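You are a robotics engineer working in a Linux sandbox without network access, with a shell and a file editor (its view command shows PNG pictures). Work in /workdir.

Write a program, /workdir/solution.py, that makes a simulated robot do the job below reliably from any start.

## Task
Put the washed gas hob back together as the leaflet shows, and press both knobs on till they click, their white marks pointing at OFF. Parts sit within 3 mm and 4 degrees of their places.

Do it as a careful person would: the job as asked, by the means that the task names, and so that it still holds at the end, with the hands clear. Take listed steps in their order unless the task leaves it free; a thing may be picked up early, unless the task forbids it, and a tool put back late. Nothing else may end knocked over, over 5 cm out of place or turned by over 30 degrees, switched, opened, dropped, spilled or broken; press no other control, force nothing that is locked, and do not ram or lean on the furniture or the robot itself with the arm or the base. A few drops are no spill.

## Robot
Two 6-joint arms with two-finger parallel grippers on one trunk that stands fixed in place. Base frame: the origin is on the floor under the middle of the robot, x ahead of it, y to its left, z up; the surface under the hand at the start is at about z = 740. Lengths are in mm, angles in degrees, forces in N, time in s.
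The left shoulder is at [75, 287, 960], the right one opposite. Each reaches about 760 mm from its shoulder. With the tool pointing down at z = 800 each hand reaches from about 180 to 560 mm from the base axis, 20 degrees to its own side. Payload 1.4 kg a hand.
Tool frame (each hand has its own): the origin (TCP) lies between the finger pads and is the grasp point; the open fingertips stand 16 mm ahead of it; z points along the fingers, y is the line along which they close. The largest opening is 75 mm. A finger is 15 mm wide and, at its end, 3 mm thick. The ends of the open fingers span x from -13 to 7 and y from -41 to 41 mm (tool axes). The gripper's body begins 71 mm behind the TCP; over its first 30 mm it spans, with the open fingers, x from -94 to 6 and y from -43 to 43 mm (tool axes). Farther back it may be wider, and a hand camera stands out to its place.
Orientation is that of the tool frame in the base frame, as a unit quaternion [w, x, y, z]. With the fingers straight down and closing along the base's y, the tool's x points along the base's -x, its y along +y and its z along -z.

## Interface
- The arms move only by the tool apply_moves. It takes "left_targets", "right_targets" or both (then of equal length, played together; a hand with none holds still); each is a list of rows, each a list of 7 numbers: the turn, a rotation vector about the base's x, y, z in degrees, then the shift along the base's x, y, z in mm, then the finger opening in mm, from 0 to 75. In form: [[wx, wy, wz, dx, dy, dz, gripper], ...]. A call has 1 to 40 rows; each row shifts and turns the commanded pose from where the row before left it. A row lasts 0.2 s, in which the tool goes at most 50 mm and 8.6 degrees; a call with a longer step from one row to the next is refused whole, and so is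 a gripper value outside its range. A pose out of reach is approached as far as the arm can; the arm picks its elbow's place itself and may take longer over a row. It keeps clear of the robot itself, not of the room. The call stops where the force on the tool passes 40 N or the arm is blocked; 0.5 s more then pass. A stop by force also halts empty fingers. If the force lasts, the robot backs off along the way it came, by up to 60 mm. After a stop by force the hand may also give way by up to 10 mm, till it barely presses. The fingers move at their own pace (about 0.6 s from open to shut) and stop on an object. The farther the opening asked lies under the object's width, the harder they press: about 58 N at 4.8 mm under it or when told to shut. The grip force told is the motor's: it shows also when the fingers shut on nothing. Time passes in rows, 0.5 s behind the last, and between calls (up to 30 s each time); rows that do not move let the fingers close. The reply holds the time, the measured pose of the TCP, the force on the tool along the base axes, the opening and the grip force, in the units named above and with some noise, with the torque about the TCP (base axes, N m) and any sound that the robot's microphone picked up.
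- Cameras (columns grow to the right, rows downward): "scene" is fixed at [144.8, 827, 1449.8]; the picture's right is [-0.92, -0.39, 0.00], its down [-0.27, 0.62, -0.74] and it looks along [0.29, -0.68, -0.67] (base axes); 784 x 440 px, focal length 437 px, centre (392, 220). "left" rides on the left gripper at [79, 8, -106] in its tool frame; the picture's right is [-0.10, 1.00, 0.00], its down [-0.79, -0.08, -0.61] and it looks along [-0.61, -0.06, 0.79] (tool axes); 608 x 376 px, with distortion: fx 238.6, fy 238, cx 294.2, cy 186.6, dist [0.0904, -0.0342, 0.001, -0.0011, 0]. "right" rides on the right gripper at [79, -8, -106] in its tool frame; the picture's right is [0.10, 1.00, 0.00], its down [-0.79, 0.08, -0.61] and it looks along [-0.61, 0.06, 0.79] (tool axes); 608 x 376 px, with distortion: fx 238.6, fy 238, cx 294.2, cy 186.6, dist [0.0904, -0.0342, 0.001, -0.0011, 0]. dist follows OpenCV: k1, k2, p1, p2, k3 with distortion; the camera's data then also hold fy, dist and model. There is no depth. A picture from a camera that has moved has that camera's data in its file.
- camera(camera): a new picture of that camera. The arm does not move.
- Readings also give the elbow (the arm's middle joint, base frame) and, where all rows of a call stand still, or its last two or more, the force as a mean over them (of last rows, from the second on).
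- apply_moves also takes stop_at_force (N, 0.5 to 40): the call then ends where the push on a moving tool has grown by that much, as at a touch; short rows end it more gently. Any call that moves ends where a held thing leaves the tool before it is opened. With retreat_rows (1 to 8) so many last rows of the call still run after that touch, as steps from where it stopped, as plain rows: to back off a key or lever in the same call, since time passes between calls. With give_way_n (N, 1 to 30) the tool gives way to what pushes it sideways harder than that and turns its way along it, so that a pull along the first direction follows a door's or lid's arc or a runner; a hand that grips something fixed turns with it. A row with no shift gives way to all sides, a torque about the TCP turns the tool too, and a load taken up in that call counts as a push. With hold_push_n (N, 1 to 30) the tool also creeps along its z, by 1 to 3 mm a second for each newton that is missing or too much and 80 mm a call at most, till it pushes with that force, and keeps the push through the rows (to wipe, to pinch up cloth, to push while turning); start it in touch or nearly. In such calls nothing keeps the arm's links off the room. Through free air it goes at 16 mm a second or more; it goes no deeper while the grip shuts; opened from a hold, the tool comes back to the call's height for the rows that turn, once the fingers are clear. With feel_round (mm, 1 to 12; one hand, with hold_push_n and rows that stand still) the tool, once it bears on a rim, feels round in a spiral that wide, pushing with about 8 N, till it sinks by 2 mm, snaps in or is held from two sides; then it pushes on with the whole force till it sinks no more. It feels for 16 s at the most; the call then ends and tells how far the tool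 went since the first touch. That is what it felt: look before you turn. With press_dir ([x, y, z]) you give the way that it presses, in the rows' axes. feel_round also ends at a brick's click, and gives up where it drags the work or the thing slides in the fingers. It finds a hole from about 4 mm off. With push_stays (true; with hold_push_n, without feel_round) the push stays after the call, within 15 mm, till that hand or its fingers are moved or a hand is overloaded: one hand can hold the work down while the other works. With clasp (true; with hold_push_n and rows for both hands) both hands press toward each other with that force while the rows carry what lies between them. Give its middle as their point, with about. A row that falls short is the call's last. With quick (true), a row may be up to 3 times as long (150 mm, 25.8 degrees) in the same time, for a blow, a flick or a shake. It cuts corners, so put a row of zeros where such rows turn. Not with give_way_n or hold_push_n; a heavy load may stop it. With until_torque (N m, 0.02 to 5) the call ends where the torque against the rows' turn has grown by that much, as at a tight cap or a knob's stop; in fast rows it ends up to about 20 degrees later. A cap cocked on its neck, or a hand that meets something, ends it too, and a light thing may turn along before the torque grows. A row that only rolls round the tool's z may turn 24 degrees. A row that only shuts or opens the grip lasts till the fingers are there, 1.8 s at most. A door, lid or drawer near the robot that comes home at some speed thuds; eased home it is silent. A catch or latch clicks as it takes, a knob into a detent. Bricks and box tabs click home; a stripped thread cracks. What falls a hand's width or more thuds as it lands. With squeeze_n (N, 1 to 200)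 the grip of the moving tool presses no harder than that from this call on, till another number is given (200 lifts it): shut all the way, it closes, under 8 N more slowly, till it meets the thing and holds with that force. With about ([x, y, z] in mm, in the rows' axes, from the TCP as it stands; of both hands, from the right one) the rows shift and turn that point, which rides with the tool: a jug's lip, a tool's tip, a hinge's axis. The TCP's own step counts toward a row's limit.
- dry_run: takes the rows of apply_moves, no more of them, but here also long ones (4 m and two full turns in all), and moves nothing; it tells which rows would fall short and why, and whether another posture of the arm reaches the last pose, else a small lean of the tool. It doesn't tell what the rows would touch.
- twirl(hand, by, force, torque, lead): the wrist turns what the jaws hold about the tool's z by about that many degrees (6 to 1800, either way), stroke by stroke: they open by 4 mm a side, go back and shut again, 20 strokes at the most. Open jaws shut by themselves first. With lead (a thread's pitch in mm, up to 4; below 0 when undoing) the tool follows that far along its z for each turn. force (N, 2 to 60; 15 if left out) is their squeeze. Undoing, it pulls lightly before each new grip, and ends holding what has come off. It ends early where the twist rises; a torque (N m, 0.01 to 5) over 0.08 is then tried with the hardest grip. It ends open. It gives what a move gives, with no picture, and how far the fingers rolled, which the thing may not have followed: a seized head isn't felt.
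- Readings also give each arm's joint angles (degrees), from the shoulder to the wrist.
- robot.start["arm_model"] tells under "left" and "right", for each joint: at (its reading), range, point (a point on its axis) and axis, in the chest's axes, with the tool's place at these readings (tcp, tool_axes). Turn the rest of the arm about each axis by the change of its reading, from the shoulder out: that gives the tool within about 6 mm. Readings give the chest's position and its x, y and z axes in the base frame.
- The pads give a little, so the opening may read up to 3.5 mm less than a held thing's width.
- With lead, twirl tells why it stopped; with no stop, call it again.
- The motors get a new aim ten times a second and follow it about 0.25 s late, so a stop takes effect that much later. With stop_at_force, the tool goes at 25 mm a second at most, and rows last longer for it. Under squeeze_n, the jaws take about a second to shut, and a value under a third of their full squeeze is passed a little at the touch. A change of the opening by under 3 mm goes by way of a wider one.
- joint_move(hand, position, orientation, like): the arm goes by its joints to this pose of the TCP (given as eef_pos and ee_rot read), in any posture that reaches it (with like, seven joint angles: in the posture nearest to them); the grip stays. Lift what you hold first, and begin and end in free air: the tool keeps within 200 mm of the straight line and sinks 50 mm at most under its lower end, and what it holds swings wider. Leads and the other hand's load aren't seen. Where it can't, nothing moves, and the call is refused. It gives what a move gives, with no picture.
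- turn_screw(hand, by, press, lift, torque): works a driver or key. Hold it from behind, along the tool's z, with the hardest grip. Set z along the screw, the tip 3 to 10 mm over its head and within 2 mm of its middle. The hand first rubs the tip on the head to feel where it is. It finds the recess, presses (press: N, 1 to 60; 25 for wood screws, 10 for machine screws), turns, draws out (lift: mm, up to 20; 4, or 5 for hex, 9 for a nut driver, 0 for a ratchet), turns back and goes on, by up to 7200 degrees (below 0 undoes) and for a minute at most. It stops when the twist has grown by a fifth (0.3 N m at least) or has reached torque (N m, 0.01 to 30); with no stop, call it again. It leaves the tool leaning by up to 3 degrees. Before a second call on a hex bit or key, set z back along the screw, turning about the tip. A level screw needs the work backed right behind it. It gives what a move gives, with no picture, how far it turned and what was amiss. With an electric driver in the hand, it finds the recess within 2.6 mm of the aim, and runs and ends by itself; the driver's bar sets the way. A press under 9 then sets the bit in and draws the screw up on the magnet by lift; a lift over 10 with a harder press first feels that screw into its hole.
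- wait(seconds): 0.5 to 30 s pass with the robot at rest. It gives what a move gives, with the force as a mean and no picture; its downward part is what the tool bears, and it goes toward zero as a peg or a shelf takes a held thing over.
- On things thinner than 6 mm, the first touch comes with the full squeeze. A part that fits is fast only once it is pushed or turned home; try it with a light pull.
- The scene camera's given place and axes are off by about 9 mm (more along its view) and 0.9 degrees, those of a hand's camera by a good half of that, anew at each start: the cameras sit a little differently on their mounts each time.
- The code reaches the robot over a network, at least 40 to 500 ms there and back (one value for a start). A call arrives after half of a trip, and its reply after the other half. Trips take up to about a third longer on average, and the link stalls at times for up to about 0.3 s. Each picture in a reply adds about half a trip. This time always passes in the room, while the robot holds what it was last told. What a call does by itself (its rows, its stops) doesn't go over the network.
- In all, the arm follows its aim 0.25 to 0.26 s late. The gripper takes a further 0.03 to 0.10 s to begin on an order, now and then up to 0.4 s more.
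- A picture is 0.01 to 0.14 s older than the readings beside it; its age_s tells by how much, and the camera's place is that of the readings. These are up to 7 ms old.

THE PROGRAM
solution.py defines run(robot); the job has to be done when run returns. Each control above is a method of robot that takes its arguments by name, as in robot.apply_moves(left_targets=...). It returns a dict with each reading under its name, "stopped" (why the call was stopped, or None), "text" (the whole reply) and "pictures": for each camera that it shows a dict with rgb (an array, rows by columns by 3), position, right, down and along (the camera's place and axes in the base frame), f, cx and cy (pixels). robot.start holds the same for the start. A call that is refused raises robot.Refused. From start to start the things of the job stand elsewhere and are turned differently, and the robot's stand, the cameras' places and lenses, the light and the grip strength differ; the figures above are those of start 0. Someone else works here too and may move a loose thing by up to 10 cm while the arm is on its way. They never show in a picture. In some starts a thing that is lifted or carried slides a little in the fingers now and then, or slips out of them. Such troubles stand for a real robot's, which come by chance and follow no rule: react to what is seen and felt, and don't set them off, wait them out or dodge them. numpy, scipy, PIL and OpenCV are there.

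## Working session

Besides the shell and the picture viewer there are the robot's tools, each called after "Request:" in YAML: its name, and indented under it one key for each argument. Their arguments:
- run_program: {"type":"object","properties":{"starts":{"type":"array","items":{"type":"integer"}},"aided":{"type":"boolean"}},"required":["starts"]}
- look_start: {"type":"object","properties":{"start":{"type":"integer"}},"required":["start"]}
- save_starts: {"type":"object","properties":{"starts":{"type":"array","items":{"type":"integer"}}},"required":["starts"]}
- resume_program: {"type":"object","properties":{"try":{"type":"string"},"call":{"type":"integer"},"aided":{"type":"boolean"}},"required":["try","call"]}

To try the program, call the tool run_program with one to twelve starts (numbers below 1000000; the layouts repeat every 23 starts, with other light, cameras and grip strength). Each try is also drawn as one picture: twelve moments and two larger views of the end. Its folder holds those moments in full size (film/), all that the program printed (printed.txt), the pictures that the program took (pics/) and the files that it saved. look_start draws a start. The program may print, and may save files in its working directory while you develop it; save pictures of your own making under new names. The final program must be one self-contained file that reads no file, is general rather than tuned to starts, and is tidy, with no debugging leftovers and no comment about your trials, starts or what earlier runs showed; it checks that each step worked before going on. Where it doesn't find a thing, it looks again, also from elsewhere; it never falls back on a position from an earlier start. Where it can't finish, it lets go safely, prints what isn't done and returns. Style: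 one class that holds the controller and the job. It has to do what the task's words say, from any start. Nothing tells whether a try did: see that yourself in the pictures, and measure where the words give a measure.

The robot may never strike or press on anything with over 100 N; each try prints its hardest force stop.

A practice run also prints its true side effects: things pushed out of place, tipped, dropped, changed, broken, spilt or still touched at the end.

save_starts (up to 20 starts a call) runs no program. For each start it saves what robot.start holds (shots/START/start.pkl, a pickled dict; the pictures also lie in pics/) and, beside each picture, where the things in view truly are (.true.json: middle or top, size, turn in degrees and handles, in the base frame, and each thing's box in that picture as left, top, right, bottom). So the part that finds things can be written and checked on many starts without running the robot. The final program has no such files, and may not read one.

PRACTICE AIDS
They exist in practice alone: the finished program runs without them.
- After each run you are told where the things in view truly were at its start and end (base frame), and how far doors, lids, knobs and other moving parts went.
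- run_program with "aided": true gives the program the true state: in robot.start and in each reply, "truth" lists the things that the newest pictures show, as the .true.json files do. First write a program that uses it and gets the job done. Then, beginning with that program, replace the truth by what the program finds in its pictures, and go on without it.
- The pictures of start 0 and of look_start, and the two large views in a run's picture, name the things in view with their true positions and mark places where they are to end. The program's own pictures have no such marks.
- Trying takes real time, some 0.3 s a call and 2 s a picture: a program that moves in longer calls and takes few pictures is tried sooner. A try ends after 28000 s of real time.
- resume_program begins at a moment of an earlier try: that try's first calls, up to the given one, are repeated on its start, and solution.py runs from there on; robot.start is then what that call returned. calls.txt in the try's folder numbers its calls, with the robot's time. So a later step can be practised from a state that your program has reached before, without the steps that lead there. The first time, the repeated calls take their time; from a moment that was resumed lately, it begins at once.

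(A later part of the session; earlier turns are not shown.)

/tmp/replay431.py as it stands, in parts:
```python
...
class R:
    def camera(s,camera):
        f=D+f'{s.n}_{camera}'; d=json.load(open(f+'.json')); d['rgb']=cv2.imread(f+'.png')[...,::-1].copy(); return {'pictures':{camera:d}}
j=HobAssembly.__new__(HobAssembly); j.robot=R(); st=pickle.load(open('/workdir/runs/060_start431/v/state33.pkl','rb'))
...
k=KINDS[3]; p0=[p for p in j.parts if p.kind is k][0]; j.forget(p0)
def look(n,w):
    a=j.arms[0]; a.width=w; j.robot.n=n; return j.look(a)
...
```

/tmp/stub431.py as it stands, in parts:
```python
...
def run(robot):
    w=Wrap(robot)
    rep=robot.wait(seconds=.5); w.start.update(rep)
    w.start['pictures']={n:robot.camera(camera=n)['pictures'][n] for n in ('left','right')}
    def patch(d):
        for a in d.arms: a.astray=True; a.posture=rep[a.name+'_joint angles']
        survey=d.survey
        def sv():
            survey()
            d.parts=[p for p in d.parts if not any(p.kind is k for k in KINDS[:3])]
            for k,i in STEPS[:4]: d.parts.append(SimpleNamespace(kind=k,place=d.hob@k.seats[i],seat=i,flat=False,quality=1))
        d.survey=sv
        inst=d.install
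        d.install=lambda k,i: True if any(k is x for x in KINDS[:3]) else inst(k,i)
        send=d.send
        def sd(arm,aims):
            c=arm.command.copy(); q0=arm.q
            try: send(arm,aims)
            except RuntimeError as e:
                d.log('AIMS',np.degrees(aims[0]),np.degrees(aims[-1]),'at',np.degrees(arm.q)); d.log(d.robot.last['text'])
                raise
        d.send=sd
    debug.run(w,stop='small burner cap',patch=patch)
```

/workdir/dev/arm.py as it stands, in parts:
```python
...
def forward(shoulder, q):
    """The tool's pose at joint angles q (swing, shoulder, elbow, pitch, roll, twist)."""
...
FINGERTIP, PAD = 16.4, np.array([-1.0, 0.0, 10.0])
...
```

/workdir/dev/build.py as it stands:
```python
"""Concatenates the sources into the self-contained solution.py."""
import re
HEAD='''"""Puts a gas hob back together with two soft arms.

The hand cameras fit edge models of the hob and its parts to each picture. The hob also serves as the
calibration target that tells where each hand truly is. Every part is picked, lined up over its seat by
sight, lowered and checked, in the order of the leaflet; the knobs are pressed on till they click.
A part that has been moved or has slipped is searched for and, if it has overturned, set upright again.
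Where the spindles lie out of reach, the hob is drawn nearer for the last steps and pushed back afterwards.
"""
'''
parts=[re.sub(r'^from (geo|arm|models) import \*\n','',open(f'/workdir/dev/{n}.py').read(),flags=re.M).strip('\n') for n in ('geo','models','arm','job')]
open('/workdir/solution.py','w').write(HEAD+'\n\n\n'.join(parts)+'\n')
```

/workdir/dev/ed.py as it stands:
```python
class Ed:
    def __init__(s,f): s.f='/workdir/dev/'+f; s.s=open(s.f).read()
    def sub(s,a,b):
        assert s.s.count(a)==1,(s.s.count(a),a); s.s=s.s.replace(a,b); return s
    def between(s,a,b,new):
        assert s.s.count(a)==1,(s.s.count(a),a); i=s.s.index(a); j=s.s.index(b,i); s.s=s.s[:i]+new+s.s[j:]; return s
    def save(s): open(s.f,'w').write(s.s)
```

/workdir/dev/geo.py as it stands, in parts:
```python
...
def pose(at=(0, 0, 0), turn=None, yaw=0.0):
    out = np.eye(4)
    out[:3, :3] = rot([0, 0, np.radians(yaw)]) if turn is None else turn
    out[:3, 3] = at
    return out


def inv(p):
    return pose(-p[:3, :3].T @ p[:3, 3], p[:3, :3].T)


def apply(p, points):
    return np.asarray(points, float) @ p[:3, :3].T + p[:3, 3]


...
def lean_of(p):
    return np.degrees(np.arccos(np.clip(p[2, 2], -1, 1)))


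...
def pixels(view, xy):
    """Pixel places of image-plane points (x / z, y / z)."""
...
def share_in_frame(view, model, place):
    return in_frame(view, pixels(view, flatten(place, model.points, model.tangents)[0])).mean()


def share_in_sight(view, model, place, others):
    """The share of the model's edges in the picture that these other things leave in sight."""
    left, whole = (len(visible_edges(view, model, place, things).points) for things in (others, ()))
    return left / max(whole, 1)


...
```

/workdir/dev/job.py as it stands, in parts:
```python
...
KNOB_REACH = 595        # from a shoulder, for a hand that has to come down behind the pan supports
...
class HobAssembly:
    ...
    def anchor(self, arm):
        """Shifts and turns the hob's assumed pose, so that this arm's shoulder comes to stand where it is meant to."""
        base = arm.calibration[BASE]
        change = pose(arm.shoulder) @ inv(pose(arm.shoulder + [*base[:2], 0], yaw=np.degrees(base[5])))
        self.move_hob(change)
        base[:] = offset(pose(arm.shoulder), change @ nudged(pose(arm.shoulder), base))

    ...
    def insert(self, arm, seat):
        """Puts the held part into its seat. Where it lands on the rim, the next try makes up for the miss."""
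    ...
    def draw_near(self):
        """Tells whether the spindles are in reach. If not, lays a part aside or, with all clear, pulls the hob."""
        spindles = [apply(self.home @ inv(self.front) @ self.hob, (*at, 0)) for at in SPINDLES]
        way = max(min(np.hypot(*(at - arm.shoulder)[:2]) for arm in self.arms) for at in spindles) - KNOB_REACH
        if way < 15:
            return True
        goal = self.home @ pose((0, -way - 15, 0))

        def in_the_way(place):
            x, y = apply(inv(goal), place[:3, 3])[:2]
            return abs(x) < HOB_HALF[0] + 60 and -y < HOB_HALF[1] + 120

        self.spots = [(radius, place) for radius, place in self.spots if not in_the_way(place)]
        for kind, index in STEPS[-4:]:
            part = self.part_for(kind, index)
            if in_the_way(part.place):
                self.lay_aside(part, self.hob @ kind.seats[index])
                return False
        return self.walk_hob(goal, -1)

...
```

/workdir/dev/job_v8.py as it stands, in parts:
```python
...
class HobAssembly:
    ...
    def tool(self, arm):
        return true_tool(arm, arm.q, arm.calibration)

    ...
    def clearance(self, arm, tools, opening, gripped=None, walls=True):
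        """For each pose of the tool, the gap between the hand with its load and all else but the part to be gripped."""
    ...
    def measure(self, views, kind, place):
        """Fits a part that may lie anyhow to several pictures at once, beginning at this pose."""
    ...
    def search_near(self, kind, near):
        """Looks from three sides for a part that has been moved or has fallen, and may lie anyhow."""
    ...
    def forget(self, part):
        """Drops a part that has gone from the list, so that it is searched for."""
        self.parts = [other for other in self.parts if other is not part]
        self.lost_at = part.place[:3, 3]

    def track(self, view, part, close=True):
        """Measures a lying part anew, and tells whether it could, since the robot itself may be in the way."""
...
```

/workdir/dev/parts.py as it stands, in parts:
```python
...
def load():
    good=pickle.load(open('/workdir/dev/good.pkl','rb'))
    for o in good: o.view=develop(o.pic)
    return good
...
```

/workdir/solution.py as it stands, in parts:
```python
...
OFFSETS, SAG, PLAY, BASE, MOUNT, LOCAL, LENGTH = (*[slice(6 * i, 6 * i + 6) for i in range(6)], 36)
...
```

View /tmp/p.png

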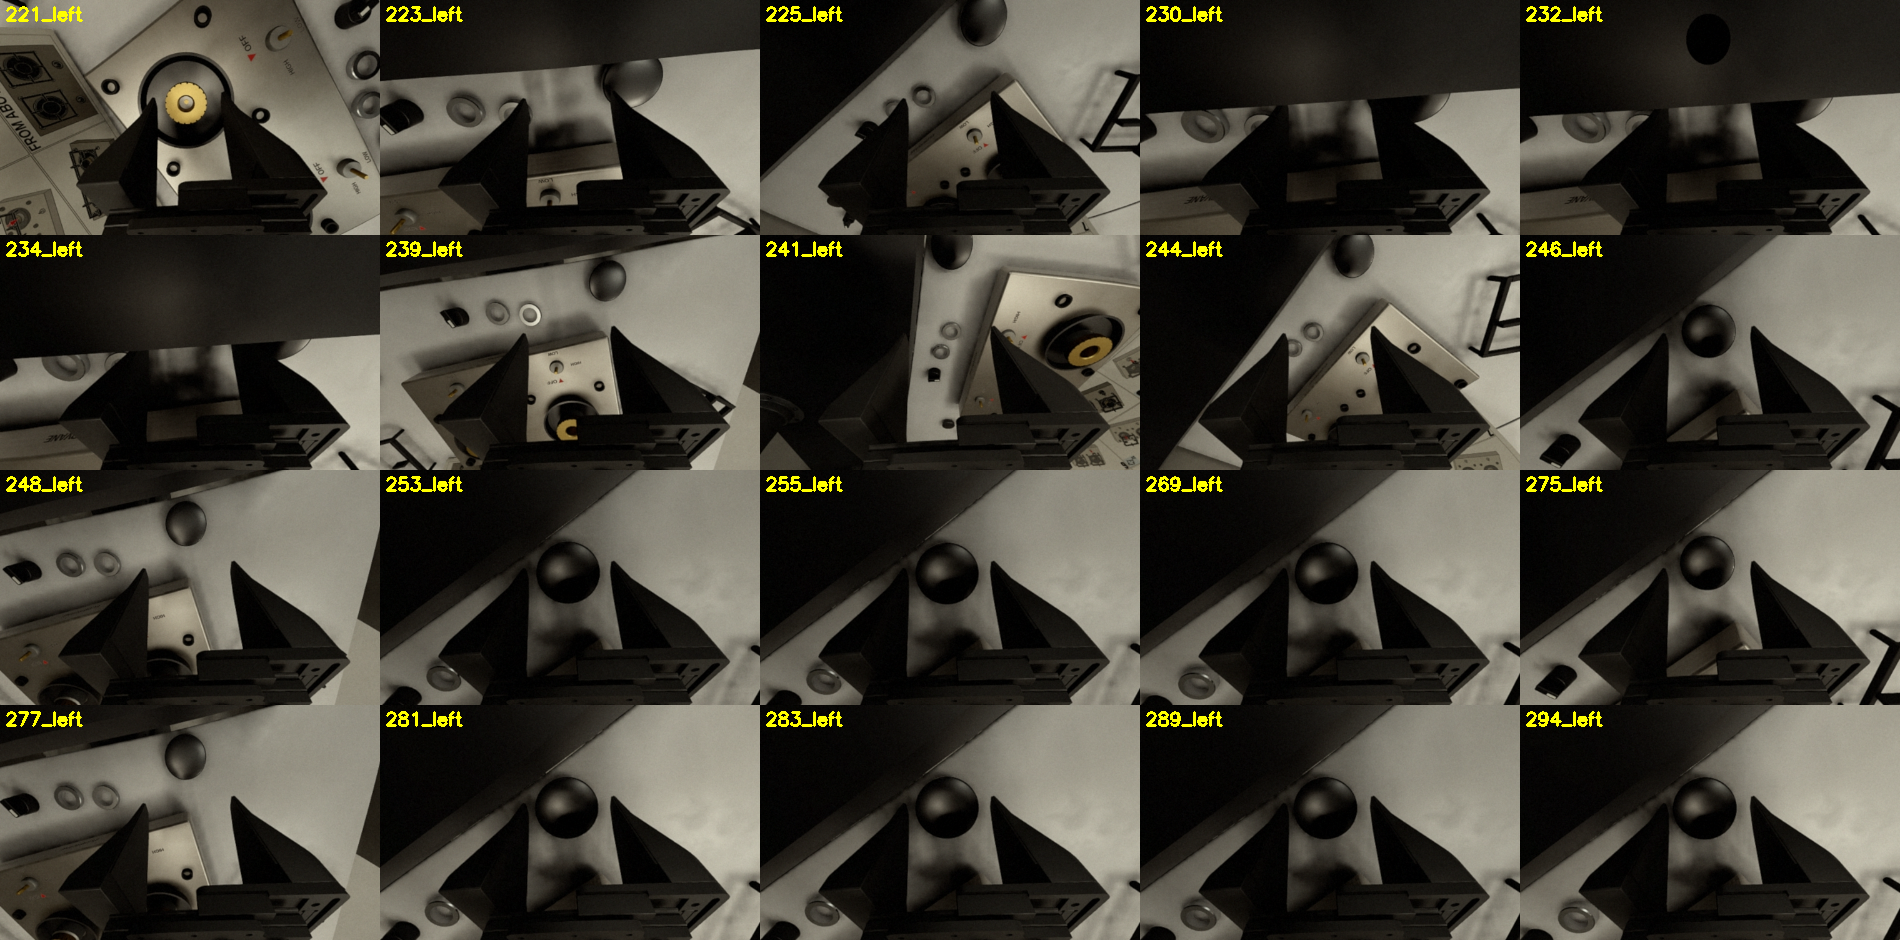

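```bash
cd /workdir && sed -n '1,/^print(sorted/p' /tmp/replay431.py | head -n -1 > /tmp/r2.py && cat >> /tmp/r2.py <<'E'
arm=j.arms[0]
def show(n,v,p):
    t=j.tool(arm) if 0 else v.camera@v.tool
    az=np.degrees(np.arctan2(t[1,1],t[0,1]))-90
    tip=apply(t,(0,0,FINGERTIP))
    print(n,'tip',tip,'q',np.degrees(v.q),'gap %.1f'%j.clearance(arm,[t],73,p)[0],'part',p.place[:3,3],'lean %.0f'%lean_of(p.place))
# the moved cap
p0.place=pose((183,219,740)); j.parts.append(p0)
ex=j.examine; Q=[]
def e(*a,**kw): f=ex(*a,**kw); Q.append('%.2f/%d'%(f.quality,f.count)); return f
j.examine=e
for n,c in ((223,0),(225,0),(230,1)):
    v=look(n,74.5); Q.clear()
    try: print(n,j.track(v,p0,bool(c)),Q,p0.place[:3,3],'in frame %.2f'%share_in_frame(v,k.model,inv(v.camera)@p0.place),'sight %.2f'%share_in_sight(v,k.model,inv(v.camera)@p0.place,v.robot[-1:]))
    except RuntimeError as x: print(n,x,Q); j.parts.append(p0)
j.forget(p0)
import job_v8
for name,cls in (('v8',job_v8.HobAssembly),('v9',HobAssembly)):
    j.measure=lambda *a,cls=cls: cls.measure(j,*[a[0],a[1],a[2]])
    views=[look(n,74.5) for n in (239,241,244)]
    it=iter(views); j.view_of=lambda *a:next(it); j.search_near(k,j.lost_at); p=j.parts[-1]; print(name,'near',p.place[:3,3],'lean %.0f q %.2f'%(lean_of(p.place),p.quality),p.flat)
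    for n in (246,248,253,255,257,261,265,269,275,277,281,283,285,287,289,292,294):
        v=look(n,74.5); Q.clear()
        try: r=j.track(v,p,n not in (246,248,275,277))
        except RuntimeError as x: r=x; j.parts.append(p)
        print(r,Q,end=' '); show(n,v,p)
    j.forget(p)
E
time python3 /tmp/r2.py
```

```text
223 False [] [183. 219. 740.] in frame 1.00 sight 0.00
225 False [] [183. 219. 740.] in frame 1.00 sight 0.42
230 False [] [183. 219. 740.] in frame 1.00 sight 0.00
v8 near [179.9 287.2 740.5] lean 14 q 0.92 False
False [] 246 tip [176.6 285.7 783. ] q [-18.1  14.5 142.6  37.1   4.  -11.4] gap 5.7 part [179.9 287.2 740.5] lean 14
True ['1.00/63'] 248 tip [214.4 281.  858.8] q [ -6.7   5.9 127.8  57.1  -0.1   0.5] gap 60.6 part [179.  286.4 741.6] lean 10
False [] 253 tip [176.1 285.8 755.2] q [-18.1  21.  144.1  29.1   4.1 -10.7] gap -0.4 part [179.  286.4 741.6] lean 10
False [] 255 tip [176.2 287.1 755.4] q [-18.4  21.2 144.   29.3   4.7 -10.8] gap -0.4 part [179.  286.4 741.6] lean 10
False [] 257 tip [176.8 287.1 754.8] q [-18.4  21.3 143.9  29.1   4.8 -10.7] gap -0.3 part [179.  286.4 741.6] lean 10
False [] 261 tip [177.4 287.1 753.9] q [-18.7  21.6 143.9  28.8   5.2  -9.9] gap -0.2 part [179.  286.4 741.6] lean 10
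False [] 265 tip [177.4 287.7 752.8] q [-18.9  21.9 143.9  28.5   5.7  -9.4] gap 0.3 part [179.  286.4 741.6] lean 10
False [] 269 tip [177.9 286.7 752.6] q [-19.4  22.  143.9  28.4   5.9  -8.5] gap -0.5 part [179.  286.4 741.6] lean 10
False [] 275 tip [179.9 284.6 781.7] q [-17.6  14.6 142.4  36.5   3.8 -11. ] gap 9.7 part [179.  286.4 741.6] lean 10
True ['1.00/59'] 277 tip [216.1 281.7 858. ] q [ -6.4   6.1 127.7  56.8  -0.1   0.7] gap 62.9 part [178.9 286.2 741.8] lean 8
False [] 281 tip [176.8 287.1 755.7] q [-17.8  21.1 143.8  29.4   4.4 -10.8] gap 1.0 part [178.9 286.2 741.8] lean 8
False [] 283 tip [176.9 286.7 755. ] q [-17.8  21.1 143.9  29.1   4.3 -10.7] gap 0.8 part [178.9 286.2 741.8] lean 8
False [] 285 tip [177.5 287.4 754.3] q [-17.9  21.3 143.9  28.9   4.7 -10.6] gap 1.1 part [178.9 286.2 741.8] lean 8
False [] 287 tip [178.4 288.  753.9] q [-17.8  21.4 143.9  28.7   4.9 -10.6] gap 1.5 part [178.9 286.2 741.8] lean 8
False [] 289 tip [178.2 288.2 753.2] q [-18.2  21.6 144.   28.4   5.3  -9.9] gap 1.6 part [178.9 286.2 741.8] lean 8
False [] 292 tip [178.3 288.2 752.9] q [-18.5  21.8 144.   28.4   5.6  -9.6] gap 1.2 part [178.9 286.2 741.8] lean 8
False [] 294 tip [178.4 288.5 752. ] q [-18.6  21.8 144.2  27.9   5.8  -9.5] gap 1.4 part [178.9 286.2 741.8] lean 8
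v9 near [178.5 285.6 740. ] lean 0 q 0.97 True
False [] 246 tip [176.5 285.8 783. ] q [-18.1  14.5 142.6  37.1   4.  -11.4] gap 5.7 part [178.5 285.6 740. ] lean 0
True ['0.94/39'] 248 tip [214.2 281.  858.7] q [ -6.7   5.9 127.8  57.1  -0.1   0.5] gap 60.6 part [177.8 285.  740.1] lean 0
False [] 253 tip [176.1 285.8 755.2] q [-18.1  21.  144.1  29.1   4.1 -10.7] gap -0.3 part [177.8 285.  740.1] lean 0
False [] 255 tip [176.1 287.2 755.4] q [-18.4  21.2 144.   29.3   4.7 -10.8] gap -0.3 part [177.8 285.  740.1] lean 0
False [] 257 tip [176.8 287.2 754.8] q [-18.4  21.3 143.9  29.1   4.8 -10.7] gap -0.2 part [177.8 285.  740.1] lean 0
False [] 261 tip [177.4 287.1 753.9] q [-18.7  21.6 143.9  28.8   5.2  -9.9] gap -0.1 part [177.8 285.  740.1] lean 0
False [] 265 tip [177.3 287.7 752.8] q [-18.9  21.9 143.9  28.5   5.7  -9.4] gap 0.4 part [177.8 285.  740.1] lean 0
False [] 269 tip [177.8 286.8 752.6] q [-19.4  22.  143.9  28.4   5.9  -8.5] gap -0.3 part [177.8 285.  740.1] lean 0
False [] 275 tip [179.8 284.7 781.6] q [-17.6  14.6 142.4  36.5   3.8 -11. ] gap 9.7 part [177.8 285.  740.1] lean 0
True ['0.94/39'] 277 tip [216.  281.6 857.9] q [ -6.4   6.1 127.7  56.8  -0.1   0.7] gap 62.9 part [177.8 285.1 740.3] lean 0
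False [] 281 tip [176.8 287.1 755.7] q [-17.8  21.1 143.8  29.4   4.4 -10.8] gap 1.1 part [177.8 285.1 740.3] lean 0
False [] 283 tip [176.9 286.8 755. ] q [-17.8  21.1 143.9  29.1   4.3 -10.7] gap 0.9 part [177.8 285.1 740.3] lean 0
False [] 285 tip [177.4 287.5 754.3] q [-17.9  21.3 143.9  28.9   4.7 -10.6] gap 1.2 part [177.8 285.1 740.3] lean 0
False [] 287 tip [178.3 288.1 753.9] q [-17.8  21.4 143.9  28.7   4.9 -10.6] gap 1.6 part [177.8 285.1 740.3] lean 0
False [] 289 tip [178.2 288.3 753.2] q [-18.2  21.6 144.   28.4   5.3  -9.9] gap 1.7 part [177.8 285.1 740.3] lean 0
False [] 292 tip [178.2 288.3 752.9] q [-18.5  21.8 144.   28.4   5.6  -9.6] gap 1.4 part [177.8 285.1 740.3] lean 0
False [] 294 tip [178.3 288.5 752. ] q [-18.6  21.8 144.2  27.9   5.8  -9.5] gap 1.6 part [177.8 285.1 740.3] lean 0
real	0m25.611s
user	0m23.790s
sys	0m1.895s
```

```bash
cd /workdir && sed -n '1,/^print(sorted/p' /tmp/replay431.py | head -n -1 > /tmp/r3.py && cat >> /tmp/r3.py <<'E'
ims=[]
for n in (223,225,230,239,244,246,248,253,275):
    v=look(n,74.5); im=np.clip(v.rgb[...,::-1]**.6*10,0,255).astype(np.uint8).copy()
    for (x,z),c in (((167,865),(0,0,255)),((162,863),(0,255,0)),((152,863),(255,200,0))):
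        P=apply(inv(v.camera),[(x,y,z) for y in np.r_[np.arange(-450,451,10),np.arange(150,400,1.5)]]); P=P[P[:,2]>2]; xy=P[:,:2]/P[:,2:]; xy=xy[(xy**2).sum(1)<2.6]
        for u,w in pixels(v,xy): cv2.circle(im,(int(u),int(w)),1,c,-1)
    cv2.putText(im,'%d %s'%(n,v.camera[:3,3]),(5,365),0,.6,(0,255,255),2); ims.append(im)
cv2.imwrite('/tmp/p.png',np.vstack([np.hstack(ims[r:r+3]) for r in range(0,9,3)]))
E
python3 /tmp/r3.py
```

```text
(no output)
```

View /tmp/p.png

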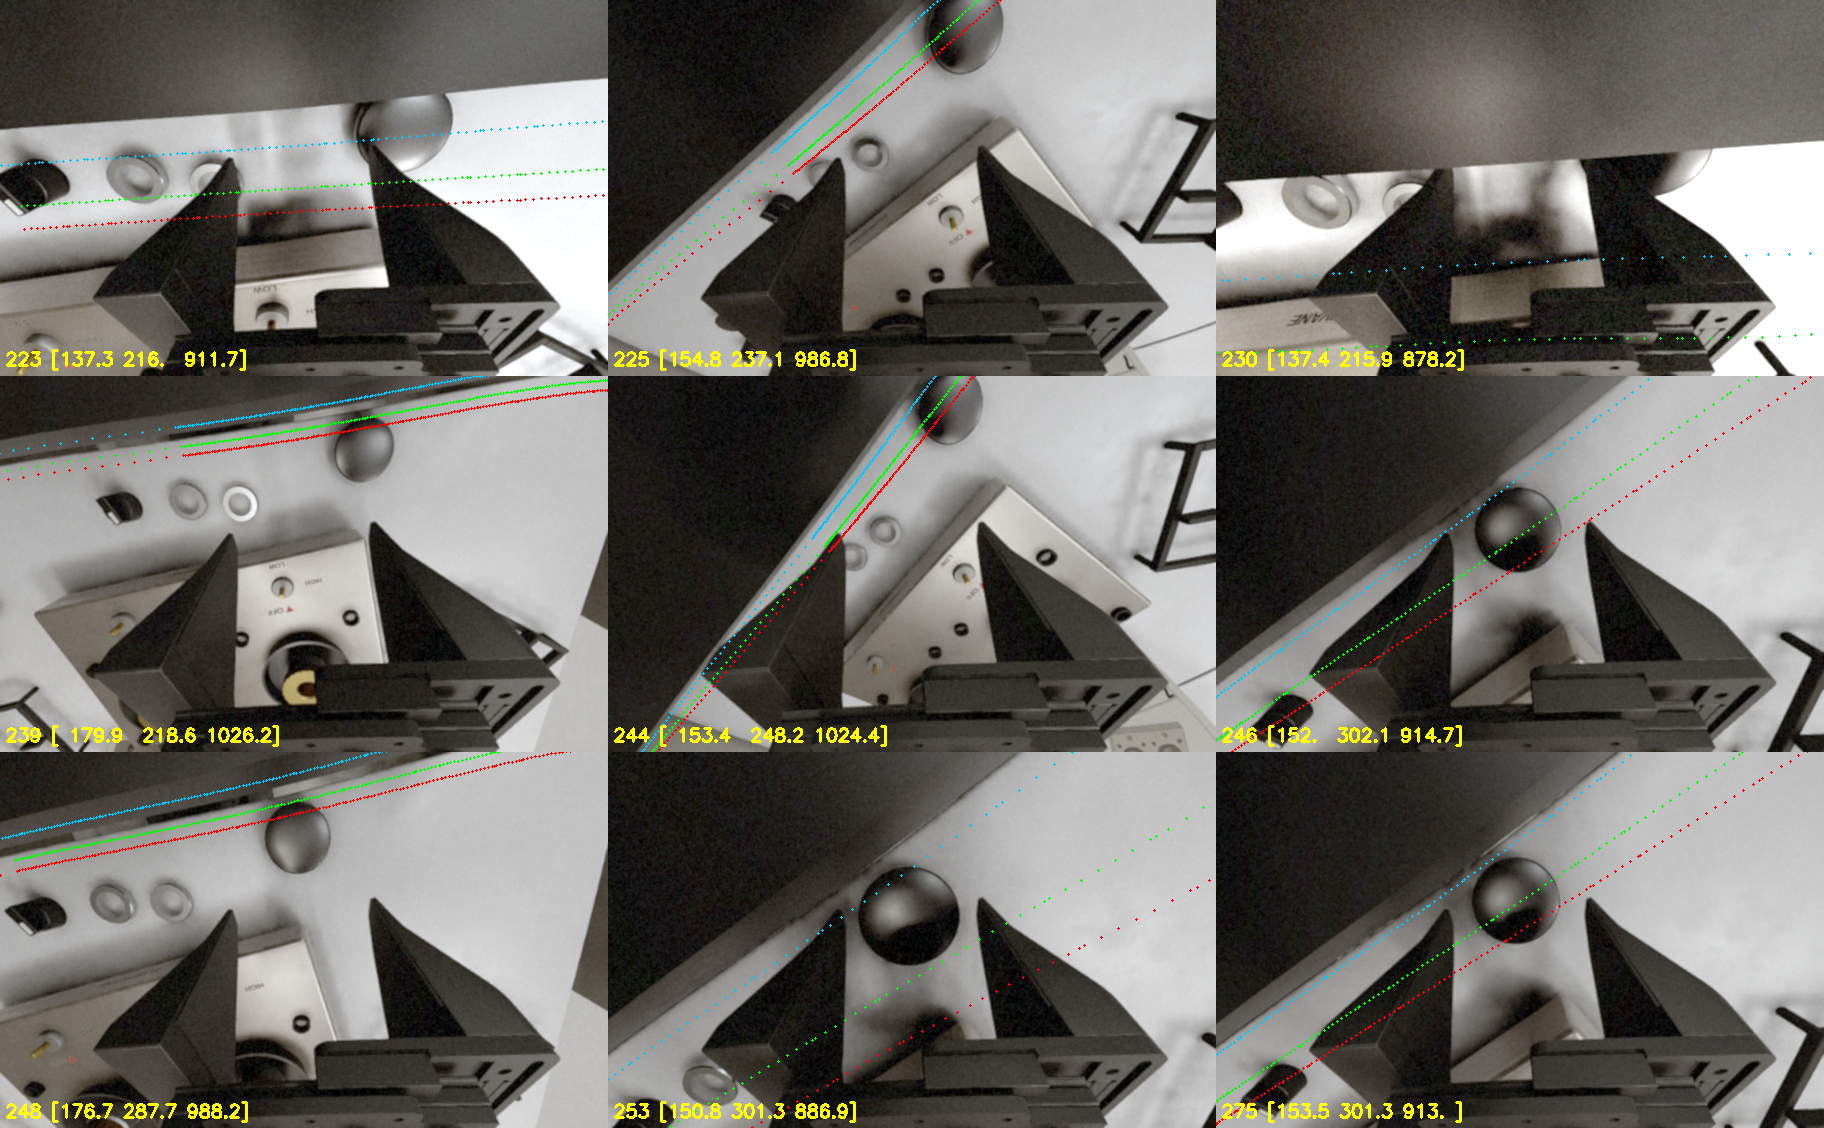

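```bash
cd /workdir && cat > /tmp/anch.py <<'E'
import sys,pickle,glob; sys.path.insert(0,'/workdir/dev')
from job import *
np.set_printoptions(precision=1,suppress=True,linewidth=200)
A=[];B=[];C=[]
for d in sorted(glob.glob('/workdir/runs/0[456]*_start*')):
    fs=sorted(glob.glob(d+'/v/0*.pkl'))[:14]
    if len(fs)<14: continue
    V=[pickle.load(open(f,'rb')) for f in fs]
    if V[0]['parts'] or not V[5]['truth']: continue
    T=[t for v in V for t in (v['truth'] or []) if t['name']=='gas hob']
    if not T: continue
    err=V[6]['hob'][:2,3]-T[0]['centre'][:2]
    def gap(v): return (v['camera']@v['tool'])[:2,3]-forward(np.array([60,300 if v['arm']=='left' else -300,960.]),v['q'])[:2,3]
    L=[v for v in V if v['arm']=='left']; R=[v for v in V if v['arm']=='right']
    gl=gap(L[-4]); gr=gap(R[-4]) if len(R)>3 else gl
    print(d[-12:],'shoulder',err,'left tcp',err-gl,'both',err-(gl+gr)/2); A.append(err);B.append(err-gl);C.append(err-(gl+gr)/2)
for x in (A,B,C): print(np.mean(x,0),np.std(x,0),np.abs(x).max(0))
E
python3 /tmp/anch.py
```

```text
041_start109 shoulder [-21.4  -1.2] left tcp [ -3.  -11.6] both [-2.5 -6.1]
/041_start35 shoulder [8.  7.3] left tcp [4.2 0.7] both [4.1 0.6]
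/041_start86 shoulder [-20.9  -1.9] left tcp [ -1.9 -11.6] both [-1.8 -6.4]
/042_start25 shoulder [13.6  4.3] left tcp [2.2 6.7] both [-0.1  3.4]
/042_start27 shoulder [ 1.8 -8.1] left tcp [-1.8 -0.8] both [ 0.9 -3.2]
043_start202 shoulder [7.1 2.5] left tcp [-0.5  1.7] both [-1.1  5.7]
043_start203 shoulder [13.6 -4.6] left tcp [1.1 4.4] both [0.3 7.1]
043_start204 shoulder [-0.3  2. ] left tcp [-0.3 -0.9] both [-1.1 -0.2]
043_start205 shoulder [ 5.  16.9] left tcp [-0.4  3.4] both [-1.4  5.2]
043_start206 shoulder [-6.8  2.5] left tcp [-0.5 -5.1] both [ 0.3 -3.4]
043_start207 shoulder [ 2.8 -0.4] left tcp [-1.3 -0. ] both [-0.1 -3.2]
043_start208 shoulder [-17.7  -1.1] left tcp [ -4.9 -12.2] both [-2.  -7.1]
043_start209 shoulder [13.3  3.1] left tcp [1.2 4.7] both [0.1 1.4]
043_start210 shoulder [-9.9 -1.6] left tcp [-3.4 -8.2] both [-2.8 -0.1]
043_start211 shoulder [ 2.9 -8.4] left tcp [1.1 1.1] both [ 1.9 -2. ]
044_start208 shoulder [-15.3  -1.4] left tcp [ -2.7 -11.7] both [-1.3 -6. ]
044_start211 shoulder [ 3.7 -6.6] left tcp [1.3 0.9] both [ 1.6 -1.7]
046_start301 shoulder [15.  5.] left tcp [1.7 5.4] both [-0.1  2.7]
046_start304 shoulder [-13.4  -6.9] left tcp [-2.  -7.4] both [-0.4 -3.4]
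046_start306 shoulder [-0.3  2.8] left tcp [-3.3  0.1] both [-2.4 -0.7]
047_start310 shoulder [-20.6 -12.8] left tcp [ -3.3 -14.3] both [-1.7 -8.9]
047_start311 shoulder [9.9 9. ] left tcp [7.  5.5] both [5.3 3.6]
047_start312 shoulder [ 3.9 -2.7] left tcp [-1.7 -0.3] both [-1.4  0.1]
047_start313 shoulder [17.7 11.8] left tcp [-2.2  6.6] both [-3.1  7.9]
047_start314 shoulder [13.9 -1.1] left tcp [2.6 5.2] both [1.3 6.5]
047_start315 shoulder [10.6  6.5] left tcp [1.5 5.5] both [-0.5  3.3]
047_start316 shoulder [-20.8  -0.9] left tcp [ -2.6 -11.5] both [-1.5 -7. ]
047_start317 shoulder [7.1 3.6] left tcp [-0.4  3.5] both [-1.1  7. ]
047_start318 shoulder [13.6 -4.1] left tcp [0.9 4. ] both [-0.2  7.5]
047_start319 shoulder [-1.   1.7] left tcp [-2.1 -2.9] both [-2.2 -1.5]
047_start320 shoulder [ 5.4 16.3] left tcp [-2.5  1.3] both [-2.1  4.5]
047_start321 shoulder [-9.   3.1] left tcp [-1.5 -6.3] both [-0.2 -4.9]
049_start322 shoulder [ 2.7 -0.5] left tcp [-1.4 -0.5] both [-0.9 -3.1]
049_start323 shoulder [-17.9  -1.6] left tcp [ -4.5 -14. ] both [-1.6 -8.3]
049_start324 shoulder [14.2  4.2] left tcp [1.  5.4] both [-0.2  2. ]
049_start325 shoulder [-13.2  -3.6] left tcp [-5.6 -9.8] both [-3.7 -1.3]
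049_start326 shoulder [ 3.7 -7.6] left tcp [1.1 0.8] both [ 1.8 -1.8]
049_start327 shoulder [-12.7  -4.4] left tcp [-1.3 -4.3] both [-0.  -1.5]
049_start328 shoulder [-3.4  1.8] left tcp [-3.  -3.9] both [-1.9 -1. ]
049_start329 shoulder [0.6 2.7] left tcp [-2.4  0. ] both [-2.  -0.8]
053_start336 shoulder [18.8 13.9] left tcp [-0.7  7.5] both [-1.7  7.1]
053_start337 shoulder [12.8 -4.2] left tcp [0.3 2.9] both [-0.4  6.1]
053_start338 shoulder [9.9 5.3] left tcp [0.6 3. ] both [-0.9  1.8]
053_start339 shoulder [-21.7  -1.6] left tcp [ -3.4 -13.4] both [-1.8 -8.4]
053_start340 shoulder [7.9 2.1] left tcp [-0.   2.8] both [-0.7  6.1]
053_start341 shoulder [14.3 -5.1] left tcp [-0.   3.4] both [0.4 5.9]
053_start342 shoulder [-0.6  2.6] left tcp [-1.1 -0.7] both [-1.7 -0.1]
053_start343 shoulder [ 5.7 18.5] left tcp [-0.4  5.5] both [-1.8  7.3]
057_start418 shoulder [ 3.1 -8.4] left tcp [-1.4 -0.5] both [ 0.9 -3. ]
060_start431 shoulder [-21.3  -0.3] left tcp [ -2.4 -11.3] both [-1.5 -6.3]
[0.3 1. ] [12.1  6.6] [21.7 18.5]
[-0.8 -1.4] [2.3 6.4] [ 7.  14.3]
[-0.7  0. ] [1.7 4.9] [5.3 8.9]
```

```bash
cd /workdir/dev && cat > /tmp/e.py <<'E'
from ed import Ed
e=Ed('job.py')
e.sub('''        """Shifts and turns the hob's assumed pose, so that this arm's shoulder comes to stand where it is meant to."""
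        base = arm.calibration[BASE]
        change = pose(arm.shoulder) @ inv(pose(arm.shoulder + [*base[:2], 0], yaw=np.degrees(base[5])))
''','''        """Moves the hob's assumed pose, so that this arm's shoulder stands square and its hand is where it reads."""
        base, read, seen = arm.calibration[BASE], forward(arm.shoulder, arm.q), self.tool(arm)
        change = pose((*read[:2, 3], 0)) @ inv(pose((*seen[:2, 3], 0), yaw=np.degrees(base[5])))
''')
e.sub('''        way = max(min(np.hypot(*(at - arm.shoulder)[:2]) for arm in self.arms) for at in spindles) - KNOB_REACH
''','''        shoulders = [arm.shoulder + arm.calibration[BASE][:3] for arm in self.arms]
        way = max(min(np.hypot(*(at - shoulder)[:2]) for shoulder in shoulders) for at in spindles) - KNOB_REACH
''')
e.save()
E
PYTHONPATH=. python3 /tmp/e.py; diff job.py job_v8.py; cd ..; sed -i "s/^        d.survey=sv/        def sv2():\n            sv(); d.log('HOB',d.hob[:2,3],yaw_of(d.hob)); d.forget([p for p in d.parts if p.kind is KINDS[3]][0])\n        d.survey=sv2/; s/stop='small burner cap'/stop='pan support'/" /tmp/stub431.py; cp /tmp/stub431.py solution.py
```

```text
413,415c413,415
<         """Moves the hob's assumed pose, so that this arm's shoulder stands square and its hand is where it reads."""
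<         base, read, seen = arm.calibration[BASE], forward(arm.shoulder, arm.q), self.tool(arm)
<         change = pose((*read[:2, 3], 0)) @ inv(pose((*seen[:2, 3], 0), yaw=np.degrees(base[5])))
---
>         """Shifts and turns the hob's assumed pose, so that this arm's shoulder comes to stand where it is meant to."""
>         base = arm.calibration[BASE]
>         change = pose(arm.shoulder) @ inv(pose(arm.shoulder + [*base[:2], 0], yaw=np.degrees(base[5])))
495,496d494
<         if 1 < lean_of(place) < 40 and points[:, 2].max() < self.hob[2, 3] - 5 and not propped:
<             place = pose((*apply(place, kind.model.centre)[:2], TABLE), yaw=yaw_of(place))      # nothing holds it up
923,924c921
<         shoulders = [arm.shoulder + arm.calibration[BASE][:3] for arm in self.arms]
<         way = max(min(np.hypot(*(at - shoulder)[:2]) for shoulder in shoulders) for at in spindles) - KNOB_REACH
---
>         way = max(min(np.hypot(*(at - arm.shoulder)[:2]) for arm in self.arms) for at in spindles) - KNOB_REACH
```

Request:
resume_program:
  try: "059_start431"
  call: 267
  aided: true

```text
start 431: the program ran to its end; ended at 843 s after 87 calls; force stops 0; side effects: none; picture: runs/061_start431/film.png
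truly, at the start (base frame, mm): gas hob middle [418.0, 102.0, 776.0], turned -84.0 degrees; drip ring middle [282.0, 421.0, 748.0], turned -98.0 degrees; large burner crown middle [227.0, -213.0, 749.0], turned -91.0 degrees; large burner cap middle [202.0, 219.0, 748.0], turned 8.0 degrees; pan support middle [479.0, 424.0, 765.0], turned 54.0 degrees; knob bezel middle [232.0, 148.0, 744.0], turned -90.0 degrees; drip ring middle [222.0, -347.0, 748.0], turned 159.0 degrees; small burner crown middle [212.0, 316.0, 749.0], turned 89.0 degrees; small burner cap middle [312.0, -216.0, 748.0], turned -81.0 degrees; pan support middle [546.0, -281.0, 765.0], turned 100.0 degrees; knob bezel middle [222.0, 91.0, 744.0], turned -1.0 degrees; hob knob middle [219.0, 18.0, 755.0], turned -73.0 degrees; hob knob middle [381.0, -262.0, 755.0], turned -137.0 degrees; leaflet middle [683.0, 48.0, 873.0], turned -92.0 degrees
truly, at the end (base frame, mm): gas hob middle [418.0, 102.0, 776.0], turned -84.0 degrees; drip ring middle [441.0, 198.0, 798.0], turned -171.0 degrees; large burner crown middle [442.0, 197.0, 811.0], turned -155.0 degrees; large burner cap middle [441.0, 197.0, 822.0], turned 28.0 degrees; pan support middle [479.0, 424.0, 765.0], turned 54.0 degrees; knob bezel middle [232.0, 148.0, 744.0], turned -90.0 degrees; drip ring middle [462.0, 14.0, 798.0], turned -81.0 degrees; small burner crown middle [461.0, 12.0, 811.0], turned 112.0 degrees; small burner cap middle [461.0, 12.0, 822.0], turned -74.0 degrees; pan support middle [546.0, -281.0, 765.0], turned 100.0 degrees; knob bezel middle [222.0, 91.0, 744.0], turned -1.0 degrees; hob knob middle [219.0, 18.0, 755.0], turned -73.0 degrees; hob knob middle [381.0, -262.0, 755.0], turned -137.0 degrees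; leaflet middle [683.0, 48.0, 873.0], turned -92.0 degrees
```

```bash
cd /workdir && cp dev/solution_v8.py solution.py; grep -v "examine" runs/061_start431/log.txt | cut -c1-200 | tail -n +22 | head -90
```

```text
24 690   cross right [355.8  -2.3 890.3] err [ 0.7  0.8 -0.1]
25 690 look 10 right hob 0.85 682 innov [-0.1 0.1 0.7 | 0.0 0.1 -0.1]
26 693   cross right [354.2  15.9 925.6] err [-0.9 -0.3  1.5]
27 693 look 11 right hob 0.85 689 innov [-0.4 -0.8 -0.1 | 0.1 0.0 0.2]
28 697   cross right [207.7 -78.1 924.8] err [ 1.4  1.1 -0.2]
29 697 look 12 right hob 0.88 487 innov [-0.3 1.6 -0.7 | -0.1 -0.2 -0.3]
30 702   cross right [ 258.9 -272.7  928.8] err [ 1.4 -0.6  0.5]
31 702 look 13 right hob 0.84 408 innov [-1.4 1.4 -1.0 | -0.2 -0.2 -0.0]
32 706   cross right [ 438.9 -256.6  917.2] err [-1.   0.4 -0. ]
33 706 look 14 right hob 0.83 426 innov [-0.6 0.7 0.7 | -0.1 0.0 0.1]
33 706   found pan support [477.8 411.9 741. ] yaw -35 q 0.89
33 706   found pan support [ 548.2 -293.   740.5] yaw 10 q 0.89
33 706   found hob knob [ 383.6 -275.8  739.6] yaw -135 q 0.86
33 706   found hob knob [220.4   5.6 739.6] yaw -74 q 0.86
33 706   found small burner cap [ 313.6 -230.2  739.9] yaw -0 q 0.85
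33 706   found knob bezel [222.5  78.  740.3] yaw 0 q 0.80
33 706   found large burner cap [202.1 286.8 739.6] yaw 0 q 0.67
33 706   found knob bezel [225.9 132.9 740. ] yaw -0 q 0.51
33 706 collect 31.7s missing ['drip ring', 'large burner crown', 'small burner crown']
33 706 HOB [416.   88.8] -83.72573724750993
33 706 INSTALL large burner cap 0 real 75 cpu 38
33 706 SEARCH large burner cap [202.1 286.8 739.6]
34 740   cross right [ 220.  -335.6 1020. ] err [1.2 0.5 0.8]
35 743   cross left [213.2 293.8 918.7] err [1.4 0.2 1.4]
36 743 look 15 left hob 0.91 310 innov [-1.9 0.0 -0.3 | -0.1 -0.4 -0.3]
37 748   cross left [213.7 280.7 918.7] err [-0.7  1.2  0.6]
38 748 look 16 left hob 0.81 153 innov [-0.2 0.6 -0.4 | -0.1 -0.1 0.1]
39 752   cross left [215.2 287.4 918.7] err [ 0.1  0.2 -0.8]
40 752 look 17 left hob 0.83 231 innov [0.3 -1.1 -0.0 | 0.1 0.0 0.3]
40 752 NEAR large burner cap views 15 17 near [202.1 286.8 739.6] truth ([203.0, 301.0, 748.0], 0) cpu 14 found
40 752    CAND q 0.98 [202.8 287.7 746.3] lean 0 flat
40 752    CAND q -0.00 [197.7 286.4 769.6] lean 37 
40 752    CAND q 0.00 [200.8 288.  754.7] lean 160 
40 752    CAND q -0.00 [193.  288.6 779.8] lean 143 
40 752    CAND q 0.00 [201.2 287.9 754.1] lean 162 
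40 752 PLAN large burner cap left lean 0 tilt -19 az 30 cost 7.6 to [441.6 185.2 814. ] [np.int64(11)]
41 771   cross left [204.8 288.9 799.1] err [ 2.5 -0.2 -0.2]
42 771 look 18 left hob 0.87 99 innov [1.9 0.1 0.4 | 0.0 0.1 -0.0]
43 773   drive [ -1.2   0.5 -17.4] err [-0.   0.6  0.6] bias [ 0.  -0.   0.1 -0.   0.   0. ]
44 775   drive [ -0.1  -0.7 -17.6] err [-0.3 -0.   0.7] bias [0.  0.2 0.1 0.1 0.  0. ]
45 775 look 19 left hob 0.64 9 innov [-0.2 0.2 -0.0 | 0.0 0.0 -0.0]
46 777   fingers 0 57.2 moved [-0.2 -0.2 -0.1]
47 779   drive [-0.  0. 25.] err [-3.3 -0.7 -1. ] bias [ 0.   0.2 -0.2  0.2  0.   0. ]
48 779 look 20 left hob 0.89 69 innov [0.4 -0.0 0.7 | -0.1 0.0 0.1]
48 779   load q 1.00 0.00  [0.1 0.3 0.0 | -0.1 -0.2 0.0] 
48 779 PUT large burner cap True
49 787   cross left [442.3 186.  871.7] err [2.2 1.9 1.7]
50 787 look 21 left hob 0.88 339 innov [0.2 0.4 -0.4 | -0.0 -0.0 0.1]
50 787   load q 0.99 0.00  [0.2 0.2 0.0 | 0.1 -0.3 -0.0] off [2.8 1.0 34.2 | -0.1 -0.5 0.1]
51 789   drive [  0.7  -1.1 -19.1] err [ 0.3 -1.3  0.9] bias [ 0.   0.3 -0.   0.2  0.   0. ]
52 789 look 22 left hob 0.87 275 innov [-1.1 0.3 -0.3 | 0.0 -0.1 -0.2]
52 789   load q 0.66 0.77  [0.2 0.3 -0.0 | 0.2 -0.2 0.0] off [3.8 -1.1 15.8 | -0.8 -1.3 0.1]
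52 789   trim [-0.9 -0.9] None
53 791   drive [-1.  -1.1  0.7] err [0.3 0.1 0.4] bias [ 0.   0.3 -0.   0.2  0.1  0. ]
54 791 look 23 left hob 0.88 281 innov [-0.0 -0.3 0.6 | 0.0 -0.0 -0.0]
54 791   load q 0.72 0.87 SLID [0.7 0.5 -0.0 | 1.1 -2.3 -0.0] off [3.2 -2.0 16.3 | -0.1 -3.1 0.2]
55 795   press [ -3.8  -0.4 -22.2] err [1.2 0.5 5.4] bias [ 0.   0.3 -0.   0.2  0.1  0. ] F [0.8 0.5 3.1]
56 795 look 24 left hob 0.87 234 innov [0.2 0.5 -1.0 | 0.0 0.0 -0.1]
56 795   load q 0.72 0.79  [-0.1 -0.1 -0.1 | -0.1 0.0 -0.0] off [-0.0 0.0 0.4 | 0.6 -1.4 0.2]
58 798   fingers 73 73.2 moved [ 0.  -0.1  0. ]
59 801   drive [-0.   0.1 31.9] err [-3.3  0.2 -4.3] bias [ 0.   0.1 -0.2  0.2  0.1  0. ]
60 801 look 25 left hob 0.90 390 innov [0.1 -0.6 1.3 | -0.0 0.0 0.0]
60 801 SEATED large burner cap True [-0.5 -0.4 -0.0 | 0.0 -0.3 -0.0]
60 801 INSTALL small burner cap 0 real 137 cpu 54
60 801 PLAN small burner cap right lean 0 tilt 20 az 30 cost 1.1 to [461.9   0.3 814. ] [np.int64(9)]
61 807   cross left [ 220.   424.4 1020. ] err [-0.6 -0.3  0.8]
62 811   cross right [ 309.8 -232.4  800.2] err [ 1.9 -1.1  0.4]
63 811 look 26 right hob 0.85 252 innov [-0.1 0.0 -0.3 | -0.0 -0.1 -0.1]
64 813   drive [ -0.4   1.4 -18.8] err [-0.1  1.   0.7] bias [ 0.  -0.1  0.  -0.   0.   0. ]
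65 815   drive [ -0.2  -0.2 -17.7] err [0.5 0.2 1.3] bias [ 0.   0.   0.1 -0.1  0.   0. ]
66 815 look 27 right hob 0.86 175 innov [-0.4 -0.1 0.1 | 0.0 -0.0 -0.0]
67 817   fingers 0 43.2 moved [-0.2  0.  -0.2]
68 819   drive [-0.3  0.6 25. ] err [-0.8 -0.6 -0.8] bias [ 0.  0. -0. -0.  0.  0.]
69 819 look 28 right hob 0.86 251 innov [0.1 -0.0 0.5 | 0.1 0.0 0.0]
69 819   load q 0.95 0.00  [-0.1 0.2 0.2 | 0.0 0.0 -0.0] 
69 819 PUT small burner cap True
70 826   cross right [458.6  -2.4 872.2] err [ 1.4 -1.  -1.2]
71 826 look 29 right hob 0.85 307 innov [0.1 0.8 -0.1 | -0.1 -0.1 -0.0]
71 826   load q 0.74 0.74  [-0.1 0.2 0.2 | 0.1 0.2 -0.0] off [0.8 -0.3 30.9 | 0.3 -0.0 0.0]
72 829   drive [  1.2   0.5 -16. ] err [-0.5  1.6 -1.2] bias [ 0.1  0.  -0.1  0.2  0.   0. ]
73 829 look 30 right hob 0.83 245 innov [-0.1 -1.5 0.2 | 0.1 -0.0 0.2]
73 829   load q 0.64 0.66  [0.0 0.3 0.1 | 0.3 -0.3 0.0] off [3.1 0.5 13.5 | 0.6 -1.3 0.0]
73 829   trim [-1.7  0.2] None
74 831   drive [-1.2 -0.2 -0.2] err [ 0.5 -0.1  0.1] bias [ 0.1  0.  -0.1  0.2  0.1  0. ]
75 831 look 31 right hob 0.83 252 innov [0.5 0.4 0.1 | 0.0 0.1 -0.1]
75 831   load q 0.60 0.60  [0.0 0.2 0.1 | 0.2 -0.3 -0.0] off [1.7 0.3 13.1 | 0.4 -1.0 0.1]
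76 834   press [ -1.5  -1.4 -19. ] err [1.1 1.  5.6] bias [ 0.1  0.  -0.1  0.2  0.1  0. ] F [2.4 1.2 4.2]
77 834 look 32 right hob 0.84 259 innov [-0.3 0.1 -0.2 | -0.0 -0.1 -0.0]
77 834   load q 0.58 0.55  [0.0 0.2 0.2 | 0.3 -0.1 0.0] off [1.1 -0.1 0.0 | 0.1 -0.1 -0.0]
79 838   fingers 59 59.2 moved [ 0.   0.2 -0.1]
```

```bash
cd /workdir && python3 dev/build.py && cp solution.py dev/solution_v9.py && cp dev/job.py dev/job_v9.py && diff dev/solution_v8.py solution.py; awk 'length>120' solution.py | wc -l
```

```text
1082,1084c1082,1084
<         """Shifts and turns the hob's assumed pose, so that this arm's shoulder comes to stand where it is meant to."""
<         base = arm.calibration[BASE]
<         change = pose(arm.shoulder) @ inv(pose(arm.shoulder + [*base[:2], 0], yaw=np.degrees(base[5])))
---
>         """Moves the hob's assumed pose, so that this arm's shoulder stands square and its hand is where it reads."""
>         base, read, seen = arm.calibration[BASE], forward(arm.shoulder, arm.q), self.tool(arm)
>         change = pose((*read[:2, 3], 0)) @ inv(pose((*seen[:2, 3], 0), yaw=np.degrees(base[5])))
1163a1164,1165
>         if 1 < lean_of(place) < 40 and points[:, 2].max() < self.hob[2, 3] - 5 and not propped:
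>             place = pose((*apply(place, kind.model.centre)[:2], TABLE), yaw=yaw_of(place))      # nothing holds it up
1590c1592,1593
<         way = max(min(np.hypot(*(at - arm.shoulder)[:2]) for arm in self.arms) for at in spindles) - KNOB_REACH
---
>         shoulders = [arm.shoulder + arm.calibration[BASE][:3] for arm in self.arms]
>         way = max(min(np.hypot(*(at - shoulder)[:2]) for shoulder in shoulders) for at in spindles) - KNOB_REACH
0
```

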